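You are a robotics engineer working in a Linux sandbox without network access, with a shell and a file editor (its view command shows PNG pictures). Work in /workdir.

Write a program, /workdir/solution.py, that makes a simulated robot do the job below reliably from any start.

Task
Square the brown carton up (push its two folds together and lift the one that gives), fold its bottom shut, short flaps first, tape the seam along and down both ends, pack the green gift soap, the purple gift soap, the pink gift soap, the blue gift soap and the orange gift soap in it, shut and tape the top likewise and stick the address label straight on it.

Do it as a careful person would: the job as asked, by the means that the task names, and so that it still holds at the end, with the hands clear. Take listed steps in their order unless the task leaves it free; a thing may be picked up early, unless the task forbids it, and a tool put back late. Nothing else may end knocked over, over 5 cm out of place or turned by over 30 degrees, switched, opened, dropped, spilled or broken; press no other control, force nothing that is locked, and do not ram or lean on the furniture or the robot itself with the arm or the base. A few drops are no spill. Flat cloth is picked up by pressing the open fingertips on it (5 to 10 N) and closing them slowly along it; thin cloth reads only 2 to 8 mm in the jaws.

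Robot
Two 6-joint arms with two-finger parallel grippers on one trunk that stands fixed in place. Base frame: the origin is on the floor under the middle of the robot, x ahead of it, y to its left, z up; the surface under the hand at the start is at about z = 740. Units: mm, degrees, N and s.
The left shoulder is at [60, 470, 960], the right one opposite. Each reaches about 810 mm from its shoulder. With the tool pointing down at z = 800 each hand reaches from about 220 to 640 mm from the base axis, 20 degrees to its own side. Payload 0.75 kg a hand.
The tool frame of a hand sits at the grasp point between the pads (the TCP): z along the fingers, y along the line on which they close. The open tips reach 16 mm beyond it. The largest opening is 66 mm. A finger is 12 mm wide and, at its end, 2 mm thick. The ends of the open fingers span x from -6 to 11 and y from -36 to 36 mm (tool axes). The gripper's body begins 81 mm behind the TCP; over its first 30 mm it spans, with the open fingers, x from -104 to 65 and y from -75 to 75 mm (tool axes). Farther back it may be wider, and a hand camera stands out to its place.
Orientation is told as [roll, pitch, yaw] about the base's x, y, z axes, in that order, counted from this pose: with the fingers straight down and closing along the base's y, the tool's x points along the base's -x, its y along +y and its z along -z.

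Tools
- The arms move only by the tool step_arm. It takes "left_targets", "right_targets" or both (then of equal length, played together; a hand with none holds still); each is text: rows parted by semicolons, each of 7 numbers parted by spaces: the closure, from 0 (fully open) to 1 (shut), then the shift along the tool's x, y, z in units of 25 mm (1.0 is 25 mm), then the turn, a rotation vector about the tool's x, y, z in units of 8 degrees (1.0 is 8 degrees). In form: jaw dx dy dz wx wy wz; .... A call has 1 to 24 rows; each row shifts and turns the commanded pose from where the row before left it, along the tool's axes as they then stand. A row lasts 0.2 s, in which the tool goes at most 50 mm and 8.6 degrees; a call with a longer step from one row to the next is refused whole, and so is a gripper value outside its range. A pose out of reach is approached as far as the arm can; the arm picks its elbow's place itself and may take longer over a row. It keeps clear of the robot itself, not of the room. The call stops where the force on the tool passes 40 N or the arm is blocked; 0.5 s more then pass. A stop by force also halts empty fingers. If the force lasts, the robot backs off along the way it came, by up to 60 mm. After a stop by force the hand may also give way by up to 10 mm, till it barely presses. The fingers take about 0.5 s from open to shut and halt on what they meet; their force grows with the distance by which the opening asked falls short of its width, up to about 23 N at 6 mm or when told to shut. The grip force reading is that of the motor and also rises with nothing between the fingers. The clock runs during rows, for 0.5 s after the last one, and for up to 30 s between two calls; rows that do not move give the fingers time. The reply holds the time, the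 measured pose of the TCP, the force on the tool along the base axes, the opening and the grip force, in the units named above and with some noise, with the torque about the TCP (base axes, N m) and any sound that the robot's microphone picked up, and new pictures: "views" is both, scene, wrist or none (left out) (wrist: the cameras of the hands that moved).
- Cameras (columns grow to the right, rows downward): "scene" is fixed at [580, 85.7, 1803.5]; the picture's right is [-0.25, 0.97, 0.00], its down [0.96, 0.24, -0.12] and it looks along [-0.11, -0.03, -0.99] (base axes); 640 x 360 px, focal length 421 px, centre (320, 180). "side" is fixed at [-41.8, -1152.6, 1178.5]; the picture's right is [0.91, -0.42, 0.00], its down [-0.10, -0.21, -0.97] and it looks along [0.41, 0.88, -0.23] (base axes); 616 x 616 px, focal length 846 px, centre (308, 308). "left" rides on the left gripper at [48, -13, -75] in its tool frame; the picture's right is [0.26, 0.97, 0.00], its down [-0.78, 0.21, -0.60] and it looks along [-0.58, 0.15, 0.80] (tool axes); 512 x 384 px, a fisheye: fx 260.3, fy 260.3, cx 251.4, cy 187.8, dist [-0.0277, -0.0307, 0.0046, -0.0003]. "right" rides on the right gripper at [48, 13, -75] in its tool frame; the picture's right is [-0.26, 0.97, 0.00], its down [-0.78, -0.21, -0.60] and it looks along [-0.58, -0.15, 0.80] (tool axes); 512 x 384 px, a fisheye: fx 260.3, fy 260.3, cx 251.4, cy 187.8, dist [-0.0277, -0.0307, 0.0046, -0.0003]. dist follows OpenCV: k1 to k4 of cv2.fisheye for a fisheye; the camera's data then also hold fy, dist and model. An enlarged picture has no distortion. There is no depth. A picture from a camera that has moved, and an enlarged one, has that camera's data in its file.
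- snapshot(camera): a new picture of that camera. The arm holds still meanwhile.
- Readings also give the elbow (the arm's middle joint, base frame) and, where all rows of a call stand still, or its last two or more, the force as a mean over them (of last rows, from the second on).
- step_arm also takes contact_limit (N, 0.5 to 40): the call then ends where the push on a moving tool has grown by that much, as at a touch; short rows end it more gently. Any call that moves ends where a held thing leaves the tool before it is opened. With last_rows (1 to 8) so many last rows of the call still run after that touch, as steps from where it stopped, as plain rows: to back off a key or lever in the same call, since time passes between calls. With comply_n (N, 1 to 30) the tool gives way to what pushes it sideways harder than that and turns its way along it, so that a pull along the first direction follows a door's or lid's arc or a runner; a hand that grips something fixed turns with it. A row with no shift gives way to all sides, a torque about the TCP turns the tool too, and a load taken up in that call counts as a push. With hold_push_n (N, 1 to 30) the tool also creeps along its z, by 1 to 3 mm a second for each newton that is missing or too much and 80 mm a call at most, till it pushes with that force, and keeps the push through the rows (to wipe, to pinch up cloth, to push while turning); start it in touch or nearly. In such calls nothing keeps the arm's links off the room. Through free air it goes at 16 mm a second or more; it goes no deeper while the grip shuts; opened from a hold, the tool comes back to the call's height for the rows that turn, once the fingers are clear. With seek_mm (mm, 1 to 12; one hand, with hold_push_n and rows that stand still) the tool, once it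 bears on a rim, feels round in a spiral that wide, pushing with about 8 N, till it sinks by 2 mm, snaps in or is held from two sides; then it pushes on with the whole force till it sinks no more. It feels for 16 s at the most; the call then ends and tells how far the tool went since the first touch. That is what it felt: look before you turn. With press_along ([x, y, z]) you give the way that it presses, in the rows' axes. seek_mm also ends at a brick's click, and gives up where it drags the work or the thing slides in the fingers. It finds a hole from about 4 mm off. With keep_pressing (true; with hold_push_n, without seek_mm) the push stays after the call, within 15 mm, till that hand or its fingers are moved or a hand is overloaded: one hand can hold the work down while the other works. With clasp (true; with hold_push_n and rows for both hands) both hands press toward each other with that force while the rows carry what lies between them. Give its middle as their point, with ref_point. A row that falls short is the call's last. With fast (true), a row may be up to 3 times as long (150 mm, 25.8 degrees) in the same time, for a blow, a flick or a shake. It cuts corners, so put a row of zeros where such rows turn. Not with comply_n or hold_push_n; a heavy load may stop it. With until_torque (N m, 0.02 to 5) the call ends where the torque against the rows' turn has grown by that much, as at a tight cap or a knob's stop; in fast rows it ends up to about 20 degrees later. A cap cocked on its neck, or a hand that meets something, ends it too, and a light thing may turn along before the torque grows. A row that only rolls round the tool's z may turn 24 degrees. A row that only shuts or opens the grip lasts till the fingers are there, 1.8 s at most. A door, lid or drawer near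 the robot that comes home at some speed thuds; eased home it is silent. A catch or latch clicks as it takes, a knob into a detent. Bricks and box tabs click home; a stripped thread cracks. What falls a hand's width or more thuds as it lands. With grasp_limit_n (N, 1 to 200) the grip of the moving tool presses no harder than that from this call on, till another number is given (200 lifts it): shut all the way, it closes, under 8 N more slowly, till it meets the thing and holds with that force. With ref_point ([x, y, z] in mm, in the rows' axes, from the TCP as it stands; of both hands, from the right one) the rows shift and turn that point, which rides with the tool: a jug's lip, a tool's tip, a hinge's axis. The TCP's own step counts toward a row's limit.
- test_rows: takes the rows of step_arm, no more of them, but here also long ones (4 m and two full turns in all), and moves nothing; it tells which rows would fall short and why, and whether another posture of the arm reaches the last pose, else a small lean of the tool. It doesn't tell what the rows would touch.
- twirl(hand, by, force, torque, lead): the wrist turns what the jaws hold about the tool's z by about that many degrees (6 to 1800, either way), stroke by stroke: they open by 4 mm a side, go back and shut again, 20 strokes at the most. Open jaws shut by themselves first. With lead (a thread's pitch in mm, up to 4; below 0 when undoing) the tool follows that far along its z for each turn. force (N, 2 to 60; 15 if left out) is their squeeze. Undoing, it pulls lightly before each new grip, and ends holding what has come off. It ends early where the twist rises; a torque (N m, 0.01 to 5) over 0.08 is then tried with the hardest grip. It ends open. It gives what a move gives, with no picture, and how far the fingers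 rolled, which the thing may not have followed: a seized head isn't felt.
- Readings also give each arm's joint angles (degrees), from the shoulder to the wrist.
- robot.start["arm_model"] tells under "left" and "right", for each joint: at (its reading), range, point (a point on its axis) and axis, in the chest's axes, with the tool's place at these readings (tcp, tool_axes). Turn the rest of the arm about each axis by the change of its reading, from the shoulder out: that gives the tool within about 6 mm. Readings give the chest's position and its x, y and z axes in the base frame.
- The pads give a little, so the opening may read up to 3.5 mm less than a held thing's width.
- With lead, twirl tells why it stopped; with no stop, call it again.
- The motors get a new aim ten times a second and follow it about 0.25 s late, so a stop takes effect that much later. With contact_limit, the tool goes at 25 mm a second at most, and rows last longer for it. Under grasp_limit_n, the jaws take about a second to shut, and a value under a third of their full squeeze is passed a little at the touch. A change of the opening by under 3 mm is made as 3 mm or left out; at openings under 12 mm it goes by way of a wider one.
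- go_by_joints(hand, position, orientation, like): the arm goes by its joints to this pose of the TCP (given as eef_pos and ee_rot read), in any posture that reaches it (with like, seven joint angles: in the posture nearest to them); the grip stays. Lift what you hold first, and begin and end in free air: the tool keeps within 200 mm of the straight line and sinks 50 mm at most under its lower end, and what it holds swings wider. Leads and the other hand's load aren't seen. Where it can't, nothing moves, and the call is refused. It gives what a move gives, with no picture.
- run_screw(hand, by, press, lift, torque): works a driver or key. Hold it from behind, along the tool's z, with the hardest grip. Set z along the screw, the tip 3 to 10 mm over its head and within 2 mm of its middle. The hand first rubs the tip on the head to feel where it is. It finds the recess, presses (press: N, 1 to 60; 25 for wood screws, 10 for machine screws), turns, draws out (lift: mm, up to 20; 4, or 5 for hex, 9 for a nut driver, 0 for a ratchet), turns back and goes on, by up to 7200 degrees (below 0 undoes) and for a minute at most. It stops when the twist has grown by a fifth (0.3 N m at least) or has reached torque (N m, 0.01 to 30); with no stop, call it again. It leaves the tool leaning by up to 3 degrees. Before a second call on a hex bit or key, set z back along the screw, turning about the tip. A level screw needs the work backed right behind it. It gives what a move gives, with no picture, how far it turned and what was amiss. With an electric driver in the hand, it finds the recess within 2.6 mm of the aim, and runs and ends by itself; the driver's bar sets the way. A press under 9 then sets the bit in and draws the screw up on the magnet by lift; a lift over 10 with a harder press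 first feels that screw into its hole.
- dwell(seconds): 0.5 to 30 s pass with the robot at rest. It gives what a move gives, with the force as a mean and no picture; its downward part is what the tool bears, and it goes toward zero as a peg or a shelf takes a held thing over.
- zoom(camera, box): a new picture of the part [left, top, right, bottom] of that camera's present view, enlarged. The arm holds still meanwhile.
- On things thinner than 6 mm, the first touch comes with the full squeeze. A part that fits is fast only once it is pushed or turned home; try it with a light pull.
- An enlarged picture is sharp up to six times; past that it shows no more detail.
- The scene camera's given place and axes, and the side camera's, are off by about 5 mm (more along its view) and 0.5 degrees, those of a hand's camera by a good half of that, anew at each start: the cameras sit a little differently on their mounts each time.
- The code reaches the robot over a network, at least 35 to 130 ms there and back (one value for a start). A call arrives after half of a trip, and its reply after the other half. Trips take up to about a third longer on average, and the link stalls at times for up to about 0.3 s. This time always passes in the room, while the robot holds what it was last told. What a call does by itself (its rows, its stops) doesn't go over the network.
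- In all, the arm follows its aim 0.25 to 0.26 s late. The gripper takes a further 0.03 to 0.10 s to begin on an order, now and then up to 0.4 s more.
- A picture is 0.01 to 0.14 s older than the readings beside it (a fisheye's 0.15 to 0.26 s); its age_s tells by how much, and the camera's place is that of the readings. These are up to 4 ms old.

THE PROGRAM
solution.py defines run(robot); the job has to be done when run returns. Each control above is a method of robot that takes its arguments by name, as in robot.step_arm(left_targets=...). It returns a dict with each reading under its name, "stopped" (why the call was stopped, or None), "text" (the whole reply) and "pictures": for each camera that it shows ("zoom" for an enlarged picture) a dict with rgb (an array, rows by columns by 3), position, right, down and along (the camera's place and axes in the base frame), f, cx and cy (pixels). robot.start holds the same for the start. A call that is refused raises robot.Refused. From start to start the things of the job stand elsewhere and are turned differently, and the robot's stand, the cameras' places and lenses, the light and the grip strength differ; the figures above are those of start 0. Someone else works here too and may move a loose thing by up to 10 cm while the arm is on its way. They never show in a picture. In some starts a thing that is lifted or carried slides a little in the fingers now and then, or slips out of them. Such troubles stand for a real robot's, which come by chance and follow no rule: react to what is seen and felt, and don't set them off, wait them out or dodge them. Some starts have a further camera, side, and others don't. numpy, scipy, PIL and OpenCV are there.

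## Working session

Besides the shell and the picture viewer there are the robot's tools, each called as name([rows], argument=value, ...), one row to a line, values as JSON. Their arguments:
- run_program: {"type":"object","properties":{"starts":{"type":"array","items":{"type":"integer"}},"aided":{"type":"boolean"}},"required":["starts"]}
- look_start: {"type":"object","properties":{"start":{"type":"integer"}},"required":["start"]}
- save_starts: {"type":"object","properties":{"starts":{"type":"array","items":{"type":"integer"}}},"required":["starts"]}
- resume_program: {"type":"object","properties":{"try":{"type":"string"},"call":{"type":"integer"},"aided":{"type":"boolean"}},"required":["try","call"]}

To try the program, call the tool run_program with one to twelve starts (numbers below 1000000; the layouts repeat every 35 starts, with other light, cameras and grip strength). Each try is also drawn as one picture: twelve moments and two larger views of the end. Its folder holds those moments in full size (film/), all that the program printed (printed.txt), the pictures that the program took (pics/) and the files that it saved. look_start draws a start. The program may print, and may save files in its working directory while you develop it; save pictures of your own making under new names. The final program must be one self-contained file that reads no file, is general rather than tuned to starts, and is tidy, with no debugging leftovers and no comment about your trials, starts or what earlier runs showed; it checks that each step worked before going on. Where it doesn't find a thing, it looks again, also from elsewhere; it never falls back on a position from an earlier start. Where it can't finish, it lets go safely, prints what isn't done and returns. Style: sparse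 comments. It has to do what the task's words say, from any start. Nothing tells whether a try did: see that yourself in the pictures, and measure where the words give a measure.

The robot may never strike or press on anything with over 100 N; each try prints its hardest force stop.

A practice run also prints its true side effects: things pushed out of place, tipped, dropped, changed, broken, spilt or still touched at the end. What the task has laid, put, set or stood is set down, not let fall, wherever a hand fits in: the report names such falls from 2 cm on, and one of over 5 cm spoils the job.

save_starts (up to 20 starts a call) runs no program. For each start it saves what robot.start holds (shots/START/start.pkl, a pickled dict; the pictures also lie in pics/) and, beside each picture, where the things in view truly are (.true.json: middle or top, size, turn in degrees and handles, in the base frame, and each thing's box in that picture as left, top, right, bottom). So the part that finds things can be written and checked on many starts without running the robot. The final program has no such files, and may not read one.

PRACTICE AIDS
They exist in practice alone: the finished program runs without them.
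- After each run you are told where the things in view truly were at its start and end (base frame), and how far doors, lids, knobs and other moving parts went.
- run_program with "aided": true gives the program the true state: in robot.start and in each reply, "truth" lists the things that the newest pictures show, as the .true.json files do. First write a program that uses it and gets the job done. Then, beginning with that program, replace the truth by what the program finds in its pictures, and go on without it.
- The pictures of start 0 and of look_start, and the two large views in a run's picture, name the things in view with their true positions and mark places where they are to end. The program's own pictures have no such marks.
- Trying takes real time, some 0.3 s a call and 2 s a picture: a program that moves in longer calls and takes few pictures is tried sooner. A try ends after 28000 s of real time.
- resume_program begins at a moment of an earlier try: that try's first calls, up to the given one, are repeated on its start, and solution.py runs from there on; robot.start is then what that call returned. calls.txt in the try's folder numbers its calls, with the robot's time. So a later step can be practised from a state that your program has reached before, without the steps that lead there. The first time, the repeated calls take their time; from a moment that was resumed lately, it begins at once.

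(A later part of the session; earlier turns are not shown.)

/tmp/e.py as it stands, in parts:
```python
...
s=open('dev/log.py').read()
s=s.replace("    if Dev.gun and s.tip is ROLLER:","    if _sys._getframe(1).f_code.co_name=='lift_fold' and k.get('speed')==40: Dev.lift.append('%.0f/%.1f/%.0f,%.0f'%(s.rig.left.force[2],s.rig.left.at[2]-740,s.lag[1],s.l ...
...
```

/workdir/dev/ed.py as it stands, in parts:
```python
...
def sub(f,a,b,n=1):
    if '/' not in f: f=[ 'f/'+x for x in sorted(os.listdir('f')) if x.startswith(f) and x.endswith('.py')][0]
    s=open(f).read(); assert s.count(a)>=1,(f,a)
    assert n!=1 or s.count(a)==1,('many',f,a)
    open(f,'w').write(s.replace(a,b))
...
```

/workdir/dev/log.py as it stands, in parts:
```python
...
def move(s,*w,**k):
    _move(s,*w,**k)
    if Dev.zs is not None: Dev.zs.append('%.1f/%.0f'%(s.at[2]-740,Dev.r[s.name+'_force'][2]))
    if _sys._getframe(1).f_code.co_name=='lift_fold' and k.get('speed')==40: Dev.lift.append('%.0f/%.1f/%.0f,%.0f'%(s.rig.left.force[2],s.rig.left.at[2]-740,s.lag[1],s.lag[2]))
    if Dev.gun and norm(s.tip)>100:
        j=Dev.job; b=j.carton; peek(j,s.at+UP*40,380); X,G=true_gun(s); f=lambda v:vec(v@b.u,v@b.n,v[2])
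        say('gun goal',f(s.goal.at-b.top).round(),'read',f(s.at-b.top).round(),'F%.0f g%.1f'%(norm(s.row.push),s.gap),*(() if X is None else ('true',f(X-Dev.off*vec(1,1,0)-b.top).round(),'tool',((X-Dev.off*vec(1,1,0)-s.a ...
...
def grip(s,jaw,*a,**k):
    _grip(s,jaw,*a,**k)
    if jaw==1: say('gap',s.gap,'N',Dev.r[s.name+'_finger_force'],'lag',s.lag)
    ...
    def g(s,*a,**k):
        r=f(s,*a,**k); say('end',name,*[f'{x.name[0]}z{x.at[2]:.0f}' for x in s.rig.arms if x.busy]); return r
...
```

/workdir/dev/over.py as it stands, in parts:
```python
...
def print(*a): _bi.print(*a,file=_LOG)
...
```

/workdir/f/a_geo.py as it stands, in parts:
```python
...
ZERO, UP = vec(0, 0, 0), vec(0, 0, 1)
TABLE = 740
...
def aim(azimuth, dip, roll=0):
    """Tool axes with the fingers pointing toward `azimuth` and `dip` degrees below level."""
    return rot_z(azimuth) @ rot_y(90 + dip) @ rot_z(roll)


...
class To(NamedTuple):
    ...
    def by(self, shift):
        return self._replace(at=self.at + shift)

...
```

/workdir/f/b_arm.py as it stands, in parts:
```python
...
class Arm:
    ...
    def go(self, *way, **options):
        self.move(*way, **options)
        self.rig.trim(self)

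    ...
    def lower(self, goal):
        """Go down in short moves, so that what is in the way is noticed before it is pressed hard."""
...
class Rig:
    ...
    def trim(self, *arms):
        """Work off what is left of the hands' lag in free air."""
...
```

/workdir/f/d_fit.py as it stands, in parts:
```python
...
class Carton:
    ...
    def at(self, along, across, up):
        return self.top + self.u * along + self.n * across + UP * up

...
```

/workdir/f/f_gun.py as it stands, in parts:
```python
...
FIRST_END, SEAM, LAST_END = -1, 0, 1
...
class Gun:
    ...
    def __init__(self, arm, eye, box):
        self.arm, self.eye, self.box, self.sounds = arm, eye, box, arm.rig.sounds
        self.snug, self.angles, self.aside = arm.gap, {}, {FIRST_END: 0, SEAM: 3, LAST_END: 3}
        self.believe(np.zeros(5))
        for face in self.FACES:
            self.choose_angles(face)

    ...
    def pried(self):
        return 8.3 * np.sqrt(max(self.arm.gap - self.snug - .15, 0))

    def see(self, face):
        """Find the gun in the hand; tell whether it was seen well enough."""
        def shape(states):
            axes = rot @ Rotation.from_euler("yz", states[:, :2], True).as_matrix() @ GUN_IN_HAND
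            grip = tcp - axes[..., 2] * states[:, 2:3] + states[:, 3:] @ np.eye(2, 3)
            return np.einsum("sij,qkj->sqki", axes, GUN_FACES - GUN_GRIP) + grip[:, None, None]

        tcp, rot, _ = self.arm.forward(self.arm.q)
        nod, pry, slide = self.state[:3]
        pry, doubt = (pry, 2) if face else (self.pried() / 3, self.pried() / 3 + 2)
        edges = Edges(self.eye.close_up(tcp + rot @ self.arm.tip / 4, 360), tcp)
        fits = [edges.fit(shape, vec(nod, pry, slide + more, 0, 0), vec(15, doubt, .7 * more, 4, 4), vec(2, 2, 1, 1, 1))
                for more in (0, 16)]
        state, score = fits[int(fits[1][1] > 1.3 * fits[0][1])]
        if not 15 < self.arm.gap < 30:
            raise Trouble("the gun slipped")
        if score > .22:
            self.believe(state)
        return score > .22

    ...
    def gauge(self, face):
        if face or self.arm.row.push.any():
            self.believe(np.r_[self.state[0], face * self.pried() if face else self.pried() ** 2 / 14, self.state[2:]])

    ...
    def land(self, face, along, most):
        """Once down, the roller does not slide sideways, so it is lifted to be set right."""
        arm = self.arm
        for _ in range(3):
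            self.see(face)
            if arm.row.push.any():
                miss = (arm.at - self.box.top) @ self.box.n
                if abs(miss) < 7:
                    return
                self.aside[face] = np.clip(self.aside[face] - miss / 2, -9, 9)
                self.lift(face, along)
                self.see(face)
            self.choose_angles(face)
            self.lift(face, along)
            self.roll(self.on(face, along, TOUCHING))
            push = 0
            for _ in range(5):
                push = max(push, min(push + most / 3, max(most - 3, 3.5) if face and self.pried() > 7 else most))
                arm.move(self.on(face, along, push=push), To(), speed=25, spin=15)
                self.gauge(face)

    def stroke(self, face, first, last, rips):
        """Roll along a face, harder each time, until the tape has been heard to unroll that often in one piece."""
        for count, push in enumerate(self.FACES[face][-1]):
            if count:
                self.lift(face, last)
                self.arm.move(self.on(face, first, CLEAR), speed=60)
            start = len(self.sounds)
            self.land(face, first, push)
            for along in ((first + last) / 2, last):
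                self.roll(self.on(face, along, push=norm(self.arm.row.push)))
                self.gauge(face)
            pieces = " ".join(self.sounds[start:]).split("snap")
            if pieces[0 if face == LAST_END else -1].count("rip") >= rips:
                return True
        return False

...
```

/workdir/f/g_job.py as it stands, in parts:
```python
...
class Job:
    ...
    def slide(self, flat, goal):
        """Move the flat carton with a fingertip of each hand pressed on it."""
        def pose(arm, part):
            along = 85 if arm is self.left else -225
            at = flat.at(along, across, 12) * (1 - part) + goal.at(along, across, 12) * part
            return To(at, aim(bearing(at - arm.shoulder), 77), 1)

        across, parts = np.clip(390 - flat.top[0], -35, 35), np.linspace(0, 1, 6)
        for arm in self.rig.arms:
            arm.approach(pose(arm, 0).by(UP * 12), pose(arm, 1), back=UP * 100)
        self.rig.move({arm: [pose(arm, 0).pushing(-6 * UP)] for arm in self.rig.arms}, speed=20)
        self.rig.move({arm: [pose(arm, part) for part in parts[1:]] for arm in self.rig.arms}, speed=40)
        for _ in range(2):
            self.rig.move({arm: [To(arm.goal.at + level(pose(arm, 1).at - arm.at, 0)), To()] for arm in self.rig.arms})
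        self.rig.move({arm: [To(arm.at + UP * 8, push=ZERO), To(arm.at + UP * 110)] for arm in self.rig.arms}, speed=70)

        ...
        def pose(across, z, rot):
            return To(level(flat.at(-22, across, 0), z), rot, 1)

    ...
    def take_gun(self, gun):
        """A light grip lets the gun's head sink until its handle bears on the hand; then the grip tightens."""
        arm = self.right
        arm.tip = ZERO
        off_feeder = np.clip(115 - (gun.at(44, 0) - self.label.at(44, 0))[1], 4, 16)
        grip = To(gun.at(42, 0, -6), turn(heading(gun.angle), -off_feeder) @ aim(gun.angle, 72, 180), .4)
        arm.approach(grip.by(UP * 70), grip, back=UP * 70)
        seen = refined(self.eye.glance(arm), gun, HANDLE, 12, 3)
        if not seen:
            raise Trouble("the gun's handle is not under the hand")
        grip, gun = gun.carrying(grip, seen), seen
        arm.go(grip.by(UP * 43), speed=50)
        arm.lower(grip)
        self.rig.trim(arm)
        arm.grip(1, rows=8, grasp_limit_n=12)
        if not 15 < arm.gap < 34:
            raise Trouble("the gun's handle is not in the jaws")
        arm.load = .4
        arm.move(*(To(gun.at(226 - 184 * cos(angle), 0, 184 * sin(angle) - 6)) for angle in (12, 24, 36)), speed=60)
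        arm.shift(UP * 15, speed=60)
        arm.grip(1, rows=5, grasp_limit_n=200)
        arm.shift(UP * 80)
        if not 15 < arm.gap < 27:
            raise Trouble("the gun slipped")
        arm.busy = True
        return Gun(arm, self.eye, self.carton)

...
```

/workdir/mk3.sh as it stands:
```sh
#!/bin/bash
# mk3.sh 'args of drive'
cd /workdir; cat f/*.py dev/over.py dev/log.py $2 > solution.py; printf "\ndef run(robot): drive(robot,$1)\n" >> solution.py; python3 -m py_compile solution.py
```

View /workdir/v/a.png

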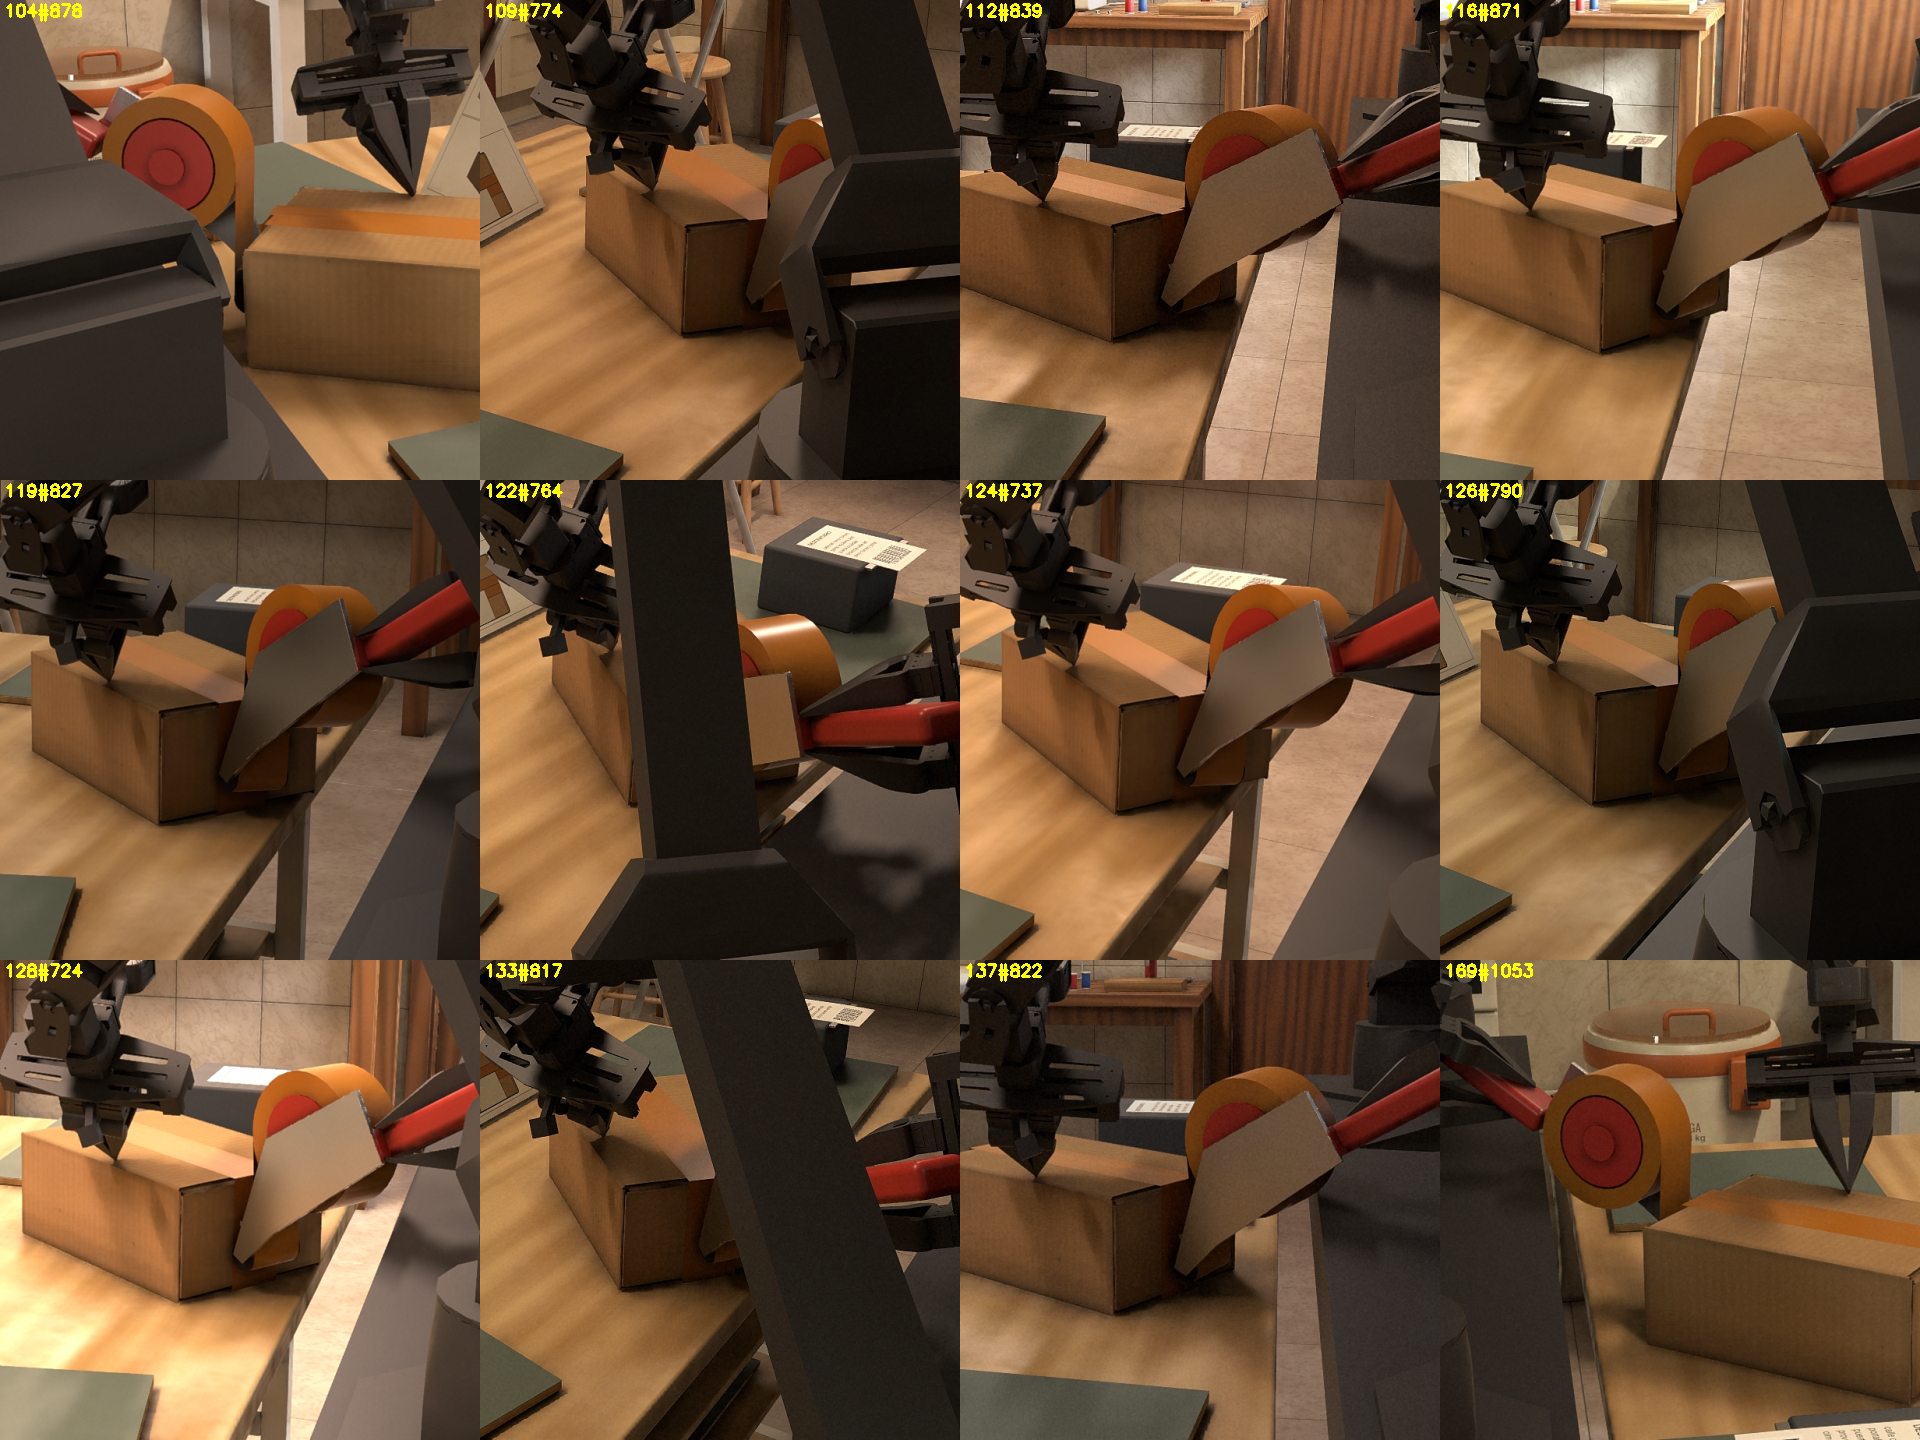

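```bash
cd /workdir/dev && cat > t_land.py <<'E'
import re,glob,sys,numpy as np
num=lambda s:[float(x) for x in s.split()]
rows={-1:[],0:[],1:[]}
for run in sys.argv[1:]:
  for f in sorted(glob.glob(f'/workdir/runs/{run}_start*/log.txt')):
    seq=[];grip=0
    for ln in open(f):
        m=re.match(r'#\d+ gap \S+ N (\S+)',ln)
        if m: grip=float(m[1])
        m=re.match(r'#(\d+) see (-?\d) \[(.*?)\] \S+ goal \[(.*?)\] read \[(.*?)\] F(\d+) g(\S+)(?: true \[(.*?)\])?',ln)
        if m and int(m[6])>0: seq.append((num(m[5])[1],num(m[8])[1] if m[8] else np.nan,num(m[3])[1]))
        m=re.match(r'#(\d+) stroke \((-?\d), (-?\d+).*?\) (\w+) (\d+) goal \[(.*?)\] read \[(.*?)\] F(\d+) g(\S+)(?: true \[(.*?)\])?',ln)
        if m:
            rows[int(m[2])].append((f.split('/')[3],m[1],m[3],grip,seq,m[4],num(m[10])[1] if m[10] else np.nan)); seq=[]
for k,v in rows.items():
    a=np.array([r[4][0] for r in v if r[4] and r[2]!='30']); print('face',k,'n',len(a),'first believed %.1f±%.1f true %.1f±%.1f diff %.1f±%.1f'%(a[:,0].mean(),a[:,0].std(),np.nanmean(a[:,1]),np.nanstd(a[:,1]),np.nanmean(a[:,1]-a[:,0]),np.nanstd(a[:,1]-a[:,0])),'end %.1f±%.1f'%(np.nanmean([r[6] for r in v]),np.nanstd([r[6] for r in v])))
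    for r in v:
        if len(r[4])>1: print('  ',r[0],r[1],r[2],'N%.0f'%r[3],' '.join('%+.0f/%+.0f(p%.0f)'%s for s in r[4]),r[5],r[6])
E
python3 t_land.py 130 132 133
```

```text
face -1 n 66 first believed -2.0±3.1 true -0.4±3.9 diff 1.6±1.9 end 0.2±4.7
   130_start46 866 -48 N23 -2/+2(p0) -2/+3(p-0) -3/+4(p-1) True -3.0
   130_start53 805 -48 N21 -11/-10(p1) -4/-5(p-0) +1/+3(p-7) True 8.0
   130_start53 1025 -48 N20 -7/-10(p1) -7/-1(p-6) True 22.0
   130_start55 830 -48 N32 -1/-3(p-2) -2/-1(p-0) True -2.0
   132_start100 722 -46 N33 -12/-12(p1) -2/+1(p1) True 1.0
   132_start102 845 -46 N23 -3/-3(p-0) -3/+0(p-5) True -2.0
   132_start77 708 -46 N32 +2/+3(p1) +0/+1(p1) True -3.0
   133_start104 817 -46 N24 -12/-10(p-1) +5/+3(p1) True 1.0
   133_start112 763 -46 N22 -6/-6(p-5) -1/+0(p-10) -4/-2(p-11) True 2.0
   133_start169 291 -46 N20 -1/+0(p0) +0/+1(p-7) True 1.0
   133_start169 809 -46 N21 -2/-1(p-3) +1/-2(p-9) True 3.0
   133_start169 1007 -46 N21 +8/+13(p-1) -5/-3(p1) True 2.0
face 0 n 66 first believed -2.0±2.9 true -0.4±3.9 diff 1.6±3.4 end 0.3±5.3
   130_start53 302 -91 N20 -10/-9(p7) -1/+3(p9) True 13.0
   130_start53 851 30 N21 -10/-5(p10) -2/+2(p4) True 11.0
   130_start65 312 30 N27 -8/-4(p4) -3/+8(p-1) True 3.0
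   132_start102 324 30 N23 -10/-2(p4) -1/+16(p-1) True 13.0
   132_start102 889 30 N23 -8/-0(p5) +2/+13(p1) True 8.0
   132_start102 1070 30 N23 -8/-9(p5) -2/+7(p2) True 4.0
   132_start94 331 30 N30 -11/-6(p4) +9/+15(p1) +4/+6(p1) True 2.0
   133_start104 848 -91 N24 -11/-4(p2) -3/+5(p5) True 2.0
   133_start112 291 30 N22 -7/-10(p-1) +5/+2(p-1) True 2.0
   133_start169 335 30 N20 -9/-12(p5) +7/+10(p1) True 2.0
face 1 n 64 first believed -1.9±6.2 true -3.4±4.7 diff -1.5±3.6 end -1.2±5.3
   130_start39 349 -12 N24 -15/-16(p16) +14/+16(p12) True 7.0
   130_start53 383 -12 N20 -12/-9(p17) +9/+11(p11) +3/+7(p13) True 7.0
   130_start53 925 -12 N21 -8/-8(p12) +6/+8(p12) +7/+9(p12) +5/+8(p15) False 7.0
   130_start58 351 -12 N22 -10/-12(p13) +4/+6(p12) True 10.0
   130_start58 811 -12 N22 -13/-10(p11) +10/+12(p12) True 2.0
   132_start102 427 -16 N23 -11/-10(p15) +8/+11(p15) +6/+9(p15) +7/+10(p15) +3/+7(p14) True 2.0
   132_start102 961 -16 N23 -8/-7(p15) +6/+8(p14) +7/+8(p15) +5/+6(p16) False 8.0
   132_start102 1158 -16 N23 -8/-7(p13) +7/+7(p11) +7/+10(p12) +4/+5(p12) +3/+6(p13) False 3.0
   132_start78 809 -16 N33 +16/-1(p9) -6/-18(p7) -10/-17(p6) -3/-7(p6) True -7.0
   132_start86 829 -16 N25 -7/-7(p11) +7/+6(p11) True 1.0
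   132_start87 762 -16 N32 +8/+4(p6) -1/-6(p6) -1/-3(p6) True -4.0
   132_start96 346 -16 N33 +10/+5(p8) -5/-8(p7) True -4.0
   133_start112 340 -16 N22 -9/-8(p17) +10/+12(p15) True 7.0
   133_start112 839 -16 N22 -10/-2(p12) +11/+16(p12) True 3.0
   133_start116 359 -16 N26 -9/-11(p12) +9/+6(p13) +4/+1(p13) True 3.0
   133_start122 329 -16 N23 -10/-10(p14) +10/+10(p15) True 4.0
   133_start122 764 -16 N22 -9/-11(p12) +7/+8(p11) True 8.0
   133_start133 333 -16 N33 +8/+0(p8) -0/-12(p8) True -10.0
   133_start133 817 -16 N33 +8/-0(p7) +5/-7(p8) True -15.0
   133_start137 822 -16 N33 +11/+0(p7) -6/-17(p5) True -12.0
   133_start169 384 -16 N20 -11/-11(p15) +12/+12(p15) True 3.0
   133_start169 924 -16 N21 -7/-6(p13) +7/+8(p13) +3/+3(p13) +1/+1(p13) False 0.0
```

```bash
cd /workdir/dev && cat > t_pry.py <<'E'
import re,glob,sys,numpy as np
num=lambda s:[float(x) for x in s.split()]
R=[]
for run in sys.argv[1:]:
  for f in sorted(glob.glob(f'/workdir/runs/{run}_start*/log.txt')):
    for ln in open(f):
        m=re.match(r'#\d+ gap (\S+) N (\S+)',ln)
        if m: snug,grip=float(m[1]),float(m[2])
        m=re.match(r'#(\d+) see (-?\d) \[(.*?)\] \S+ goal \[(.*?)\] read \[(.*?)\] F(\d+) g(\S+) true \[(.*?)\] \[(.*?)\]',ln)
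        if m:
            if int(m[6])==0: free=(num(m[8])[1]-num(m[5])[1],num(m[9])[1],num(m[3])[1])
            else: R.append((int(m[2]),grip,float(m[7])-snug,num(m[3])[1],num(m[9])[1],num(m[5])[1],num(m[8])[1],int(m[6]),*free,int(f.split('start')[1].split('/')[0])))
R=np.array(R); np.set_printoptions(precision=1,suppress=True,linewidth=150)
for face in (1,-1):
    a=R[R[:,0]==face]; a=a[np.argsort(a[:,2])]
    print('face',face,'dgap formula believed true | err n | grip')
    for lo,hi in ((-1,.15),(.15,.35),(.35,.55),(.55,.8),(.8,1.1),(1.1,1.5),(1.5,2),(2,2.6),(2.6,3.2),(3.2,6)):
        b=a[(a[:,2]>=lo)&(a[:,2]<hi)]
        if len(b): print('%2d %.2f  %.1f %.1f %.1f±%.1f | %.1f±%.1f | %.0f | true n %.1f'%(len(b),b[:,2].mean(),8.3*np.sqrt(max(b[:,2].mean()-.15,0)),face*b[:,3].mean(),face*b[:,4].mean(),b[:,4].std(),(b[:,6]-b[:,5]).mean(),(b[:,6]-b[:,5]).std(),b[:,1].mean(),b[:,6].mean()))
a=R[(R[:,0]==1)&(R[:,1]>29)]
print(a[:,1:])
E
python3 t_pry.py 130 132 133
```

```text
face 1 dgap formula believed true | err n | grip
 1 0.20  1.9 1.0 3.0±0.0 | 2.0±0.0 | 33 | true n 3.0
 9 1.03  7.8 6.2 4.6±0.8 | -5.8±3.9 | 33 | true n -6.1
14 1.29  8.8 7.4 5.3±1.2 | -4.0±5.3 | 32 | true n -1.7
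13 1.73  10.4 9.5 8.7±1.9 | -1.5±4.2 | 29 | true n 0.4
37 2.27  12.1 11.1 10.6±1.8 | -0.9±2.7 | 26 | true n -0.6
23 2.97  13.9 13.7 13.9±1.2 | 1.5±2.2 | 22 | true n 1.3
 6 3.63  15.5 15.8 15.8±0.7 | 1.3±1.2 | 21 | true n -0.3
face -1 dgap formula believed true | err n | grip
61 0.00  0.0 -0.3 0.7±0.8 | 1.3±2.0 | 28 | true n -0.2
13 0.26  2.8 1.3 1.5±0.5 | 2.2±2.2 | 29 | true n -0.2
 1 0.40  4.2 3.0 3.0±0.0 | 1.0±0.0 | 21 | true n -1.0
 1 0.70  6.2 4.0 3.0±0.0 | 5.0±0.0 | 24 | true n 1.0
 8 0.90  7.2 5.6 4.1±0.9 | 2.2±1.7 | 22 | true n -0.5
 1 1.70  10.3 9.0 9.0±0.0 | -3.0±0.0 | 21 | true n -2.0
 2 2.10  11.6 10.5 11.0±0.0 | 1.5±0.5 | 22 | true n -1.0
[[ 33.    1.2   7.    5.    2.    2.    6.    4.    0.    0.   55. ]
 [ 32.3   1.4   7.    6.   -0.   -4.    7.    0.    0.    0.   55. ]
 [ 32.5   1.8   9.    8.   -6.   -7.    6.    0.   -1.    0.   57. ]
 [ 32.7   1.2   7.    6.    0.    0.    7.    2.   -0.    1.   57. ]
 [ 32.7   1.6   8.    7.    1.    0.    6.    0.    1.    1.  100. ]
 [ 33.    0.2   1.    3.    1.    3.    6.    3.    0.   -1.  100. ]
 [ 32.    1.7  10.   10.    1.    2.    6.    3.    1.    1.  138. ]
 [ 31.2   1.7  10.    9.   -4.   -3.    6.    2.    1.    2.  138. ]
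 [ 32.9   2.4  10.    9.   -5.   -4.    6.    3.    0.    2.   77. ]
 [ 32.5   1.6   9.    9.   -2.    2.    6.    6.    1.   -1.   77. ]
 [ 32.6   1.1   6.    6.   -3.   -2.    6.    0.    1.    1.   78. ]
 [ 32.7   1.4   9.    4.   16.   -1.    7.   -4.    1.    2.   78. ]
 [ 32.7   1.4   7.    4.   -6.  -18.    4.  -10.    4.    7.   78. ]
 [ 32.7   1.1   6.    5.  -10.  -17.    5.   -8.    5.    6.   78. ]
 [ 32.7   1.1   6.    5.   -3.   -7.    5.   -4.    5.    6.   78. ]
 [ 32.9   2.2  10.    9.   -1.   -2.    6.    0.    0.    1.   87. ]
 [ 32.4   1.1   6.    5.    8.    4.    7.    2.    1.    1.   87. ]
 [ 32.4   1.1   6.    4.   -1.   -6.    3.   -4.    5.    6.   87. ]
 [ 32.4   1.1   6.    4.   -1.   -3.    5.   -4.    4.    6.   87. ]
 [ 32.7   2.4  10.   11.   -2.   -1.    6.    1.    1.    1.   89. ]
 [ 29.7   1.2   7.    5.   -2.   -1.    6.    3.    0.    1.   94. ]
 [ 29.2   1.2   7.    4.    2.    3.    6.    2.    0.    1.   94. ]
 [ 33.2   1.4   8.    5.   10.    5.    6.    2.    1.    1.   96. ]
 [ 33.2   1.4   7.    6.   -5.   -8.    3.   -5.    6.    7.   96. ]
 [ 32.2   1.8   9.    7.   -1.   -3.    6.    2.    0.    1.   96. ]
 [ 32.7   2.    9.    8.    0.    1.    6.    2.    1.    1.   98. ]
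 [ 32.7   1.3   9.    7.   -0.   -2.    6.    2.   -0.    1.  119. ]
 [ 33.    1.3   8.    7.    0.    0.    6.    3.    1.    2.  119. ]
 [ 32.3   2.6  13.   13.   -5.   -6.    7.    0.    1.    2.  124. ]
 [ 32.4   2.    9.   10.   -1.   -5.    6.   -2.    1.    1.  124. ]
 [ 32.8   2.    9.    8.    2.   -0.    7.   -2.    1.    2.  126. ]
 [ 33.    1.2   7.    6.    2.    1.    6.    1.    1.    0.  126. ]
 [ 32.5   2.    9.    8.    3.   -4.    7.    0.   -0.    1.  128. ]
 [ 32.4   1.2   7.    6.    2.   -1.    6.    0.    0.    1.  128. ]
 [ 32.8   1.6   8.    6.    8.    0.    6.    0.    0.   -0.  133. ]
 [ 32.8   1.6   8.    6.   -0.  -12.    4.   -8.    6.    8.  133. ]
 [ 32.6   0.8   7.    4.    8.   -0.    6.   -2.    0.   -0.  133. ]
 [ 32.6   1.1   8.    5.    5.   -7.    6.   -3.    4.    5.  133. ]
 [ 32.8   2.    9.    7.   -1.   -4.    7.   -1.    1.    0.  137. ]
 [ 32.7   1.2   7.    3.   11.    0.    7.    2.    1.   -1.  137. ]
 [ 32.7   0.8   5.    3.   -6.  -17.    7.  -11.    3.    5.  137. ]]
```

```bash
cd /workdir && cat dev/ed.py; sed -n '780,790p' runs/133_start169/calls.txt | cut -c1-200; grep -c . runs/133_start169/calls.txt; ls runs/133_start169/pics | head -5; ls runs/133_start169/pics | wc -l; sed -n '58,62p' runs/133_start104/calls.txt | cut -c1-300
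```

```text
import os; os.chdir('/workdir')
def sub(f,a,b,n=1):
    if '/' not in f: f=[ 'f/'+x for x in sorted(os.listdir('f')) if x.startswith(f) and x.endswith('.py')][0]
    s=open(f).read(); assert s.count(a)>=1,(f,a)
    assert n!=1 or s.count(a)==1,('many',f,a)
    open(f,'w').write(s.replace(a,b))
def cut(f,a,b,new):
    "replace from a up to (not including) b"
    f=[ 'f/'+x for x in sorted(os.listdir('f')) if x.startswith(f) and x.endswith('.py')][0]
    s=open(f).read(); i=s.index(a); j=s.index(b,i+1) if b else len(s); open(f,'w').write(s[:i]+new+s[j:])
780 1220.3 s step_arm
781 1221.7 s step_arm
782 1222.6 s step_arm
783 1223.6 s step_arm
784 1224.6 s step_arm
785 1225.5 s step_arm
786 1226.5 s step_arm
787 1226.6 s zoom
788 1228.5 s step_arm
789 1230.2 s step_arm
790 1231.2 s step_arm
1129
000_left.json
000_left.png
000_right.json
000_right.png
000_scene.json
254
58 105.6 s step_arm
59 106.8 s step_arm
60 108.0 s step_arm
61 108.1 s zoom
62 108.2 s snapshot
```

```bash
cd /workdir/dev && python3 - <<'E'
from ed import *
sub('g','''        across, parts = np.clip(390 - flat.top[0], -35, 35), np.linspace(0, 1, 6)
''','''        across = np.clip(390 - flat.top[0], -35, 35)
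''')
sub('g','''        self.rig.move({arm: [pose(arm, part) for part in parts[1:]] for arm in self.rig.arms}, speed=40)
''','''        for part in np.linspace(0, 1, 6):
            self.rig.move({arm: [pose(arm, part).by(UP * max(arm.at[2] - TABLE - 15, 0))] for arm in self.rig.arms}, speed=40)
''')
sub('g','''"""Move the flat carton with a fingertip of each hand pressed on it."""''','''"""Move the flat carton with a fingertip of each hand pressed on it; one end may lie up on a board."""''')
sub('g','''np.clip(115 - (gun.at(44, 0) - self.label.at(44, 0))[1], 4, 16)''','''np.interp((gun.at(44, 0) - self.label.at(44, 0))[1], (99, 111, 117), (16, 4, 1))''')
sub('g','''        arm.lower(grip)
        self.rig.trim(arm)
''','''        arm.lower(grip.by(UP * 3))
        arm.go(grip, speed=25)
''')
sub('f','''        return 8.3 * np.sqrt(max(self.arm.gap - self.snug - .15, 0))''','''        return 4.6 * max(self.arm.gap - self.snug, 0)''')
sub('f','''(self.pried() / 3, self.pried() / 3 + 2)''','''(self.pried() / 2, self.pried() / 2 + 2)''')
sub('f','''face * self.pried() if face else self.pried() ** 2 / 14''','''(face or 1) * self.pried()''')
sub('f','''face and self.pried() > 7''','''face and self.pried() > 4''')
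sub('f','''        for count, push in enumerate(self.FACES[face][-1]):
''','''        start = len(self.sounds)
        for count, push in enumerate(self.FACES[face][-1]):
''')
sub('f','''            start = len(self.sounds)
            self.land''','''            self.land''')
sub('f','''        """Once down, the roller does not slide sideways, so it is lifted to be set right."""
''','''        """Once down, the roller does not slide sideways, so it is lifted to be set right.

        A first miss comes from the gun's giving way in the jaws; only a further one shows a wrong aim.
        """
''')
sub('f','''                self.aside[face] = np.clip(self.aside[face] - miss / 2, -9, 9)
''','''                self.aside[face] = np.clip(self.aside[face] - miss / 2, -9, 9) if face in self.missed else 0
                self.missed.add(face)
''')
sub('f','''        self.snug, self.angles, self.aside = arm.gap, {}, {FIRST_END: 0, SEAM: 3, LAST_END: 3}
''','''        self.snug, self.angles, self.missed = arm.gap, {}, set()
        self.aside = {FIRST_END: 0, SEAM: 3, LAST_END: 3}
''')
E
cd /workdir; grep -n "pried" f/*.py; python3 - <<'E'
import re,glob,numpy as np
num=lambda s:[float(x) for x in s.split()]
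R=[]
for run in (130,132,133):
  for f in sorted(glob.glob(f'/workdir/runs/{run}_start*/log.txt')):
    for ln in open(f):
        m=re.match(r'#\d+ gap (\S+) N (\S+)',ln)
        if m: snug,grip=float(m[1]),float(m[2])
        m=re.match(r'#(\d+) see (0) \[(.*?)\] \S+ goal \[(.*?)\] read \[(.*?)\] F([1-9]) g(\S+) true \[(.*?)\] \[(.*?)\]',ln)
        if m: R.append((float(m[7])-snug,num(m[3])[1],num(m[9])[1],num(m[8])[1]-num(m[5])[1]))
R=np.array(R)
for lo,hi in ((-1,.15),(.15,.4),(.4,.8),(.8,1.2),(1.2,1.7),(1.7,4)):
    b=R[(R[:,0]>=lo)&(R[:,0]<hi)]; print(len(b),b.mean(0).round(1),b.std(0).round(1))
E
```

```text
f/f_gun.py:39:    def pried(self):
f/f_gun.py:51:        pry, doubt = (pry, 2) if face else (self.pried() / 2, self.pried() / 2 + 2)
f/f_gun.py:93:            self.believe(np.r_[self.state[0], (face or 1) * self.pried(), self.state[2:]])
f/f_gun.py:121:                push = max(push, min(push + most / 3, max(most - 3, 3.5) if face and self.pried() > 4 else most))
46 [0.  0.4 1.1 1.2] [0.  1.1 1.4 4.1]
41 [0.3 1.4 1.8 1.9] [0.1 1.5 1.2 3.7]
14 [ 0.6  1.1  2.4 -0.1] [0.1 2.1 1.5 3.7]
22 [0.9 2.5 3.7 2.5] [0.1 1.7 1.2 4.7]
12 [1.4 3.  5.3 1.6] [0.1 2.9 2.  4.6]
8 [1.9 6.2 7.8 3.5] [0.2 3.2 1.9 4.4]
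```

```bash
cd /workdir/dev && python3 - <<'E'
from ed import *
sub('f','''(self.pried() / 2, self.pried() / 2 + 2)''','''(.75 * self.pried(), self.pried() / 4 + 2)''')
E
cd /workdir; ./mk3.sh "" && cd dev && python3 dry2.py 34 3 | cut -c1-200; mkdir -p ../bak/134; cp ../f/*.py ../bak/134; python3 -c "
used={0,1,2,3,5,6,8,9,10,13,18,20,22,24,27,28,30,31,32,33,*range(35,62),*range(63,70),75,77,78,86,87,89,94,96,97,98,99,100,102,103,134,138,169,104,133,124,137,109,112,116,119,122,126,128}
import glob,collections
c=collections.defaultdict(list)
for d in glob.glob('/workdir/runs/1[23]*_start*'):
    r,s=d.split('/')[-1].split('_start')
    if int(r) in (124,126,128,130,132,133): c[int(s)%35].append(int(r))
print({k:max(c[k],default=0) for k in range(35)})
"
```

```text
34 t1113 pin.l:deck-5 lay_label.r:deck-4 | | near lift_fold21 fold_short_21 run_tape28 hold_short_23 fold_top25 lay_label8 
3 t1074 pin.l:deck-13 unpin.l:deck-1 lay_label.r:deck-1 | | near lift_fold21 fold_short_21 run_tape28 hold_short_23 fold_top25 lay_label9 
{0: 126, 1: 126, 2: 126, 3: 126, 4: 133, 5: 128, 6: 0, 7: 133, 8: 132, 9: 124, 10: 126, 11: 133, 12: 126, 13: 126, 14: 133, 15: 124, 16: 132, 17: 133, 18: 130, 19: 133, 20: 130, 21: 133, 22: 130, 23: 133, 24: 132, 25: 124, 26: 132, 27: 126, 28: 133, 29: 133, 30: 132, 31: 124, 32: 133, 33: 132, 34: 133}
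```

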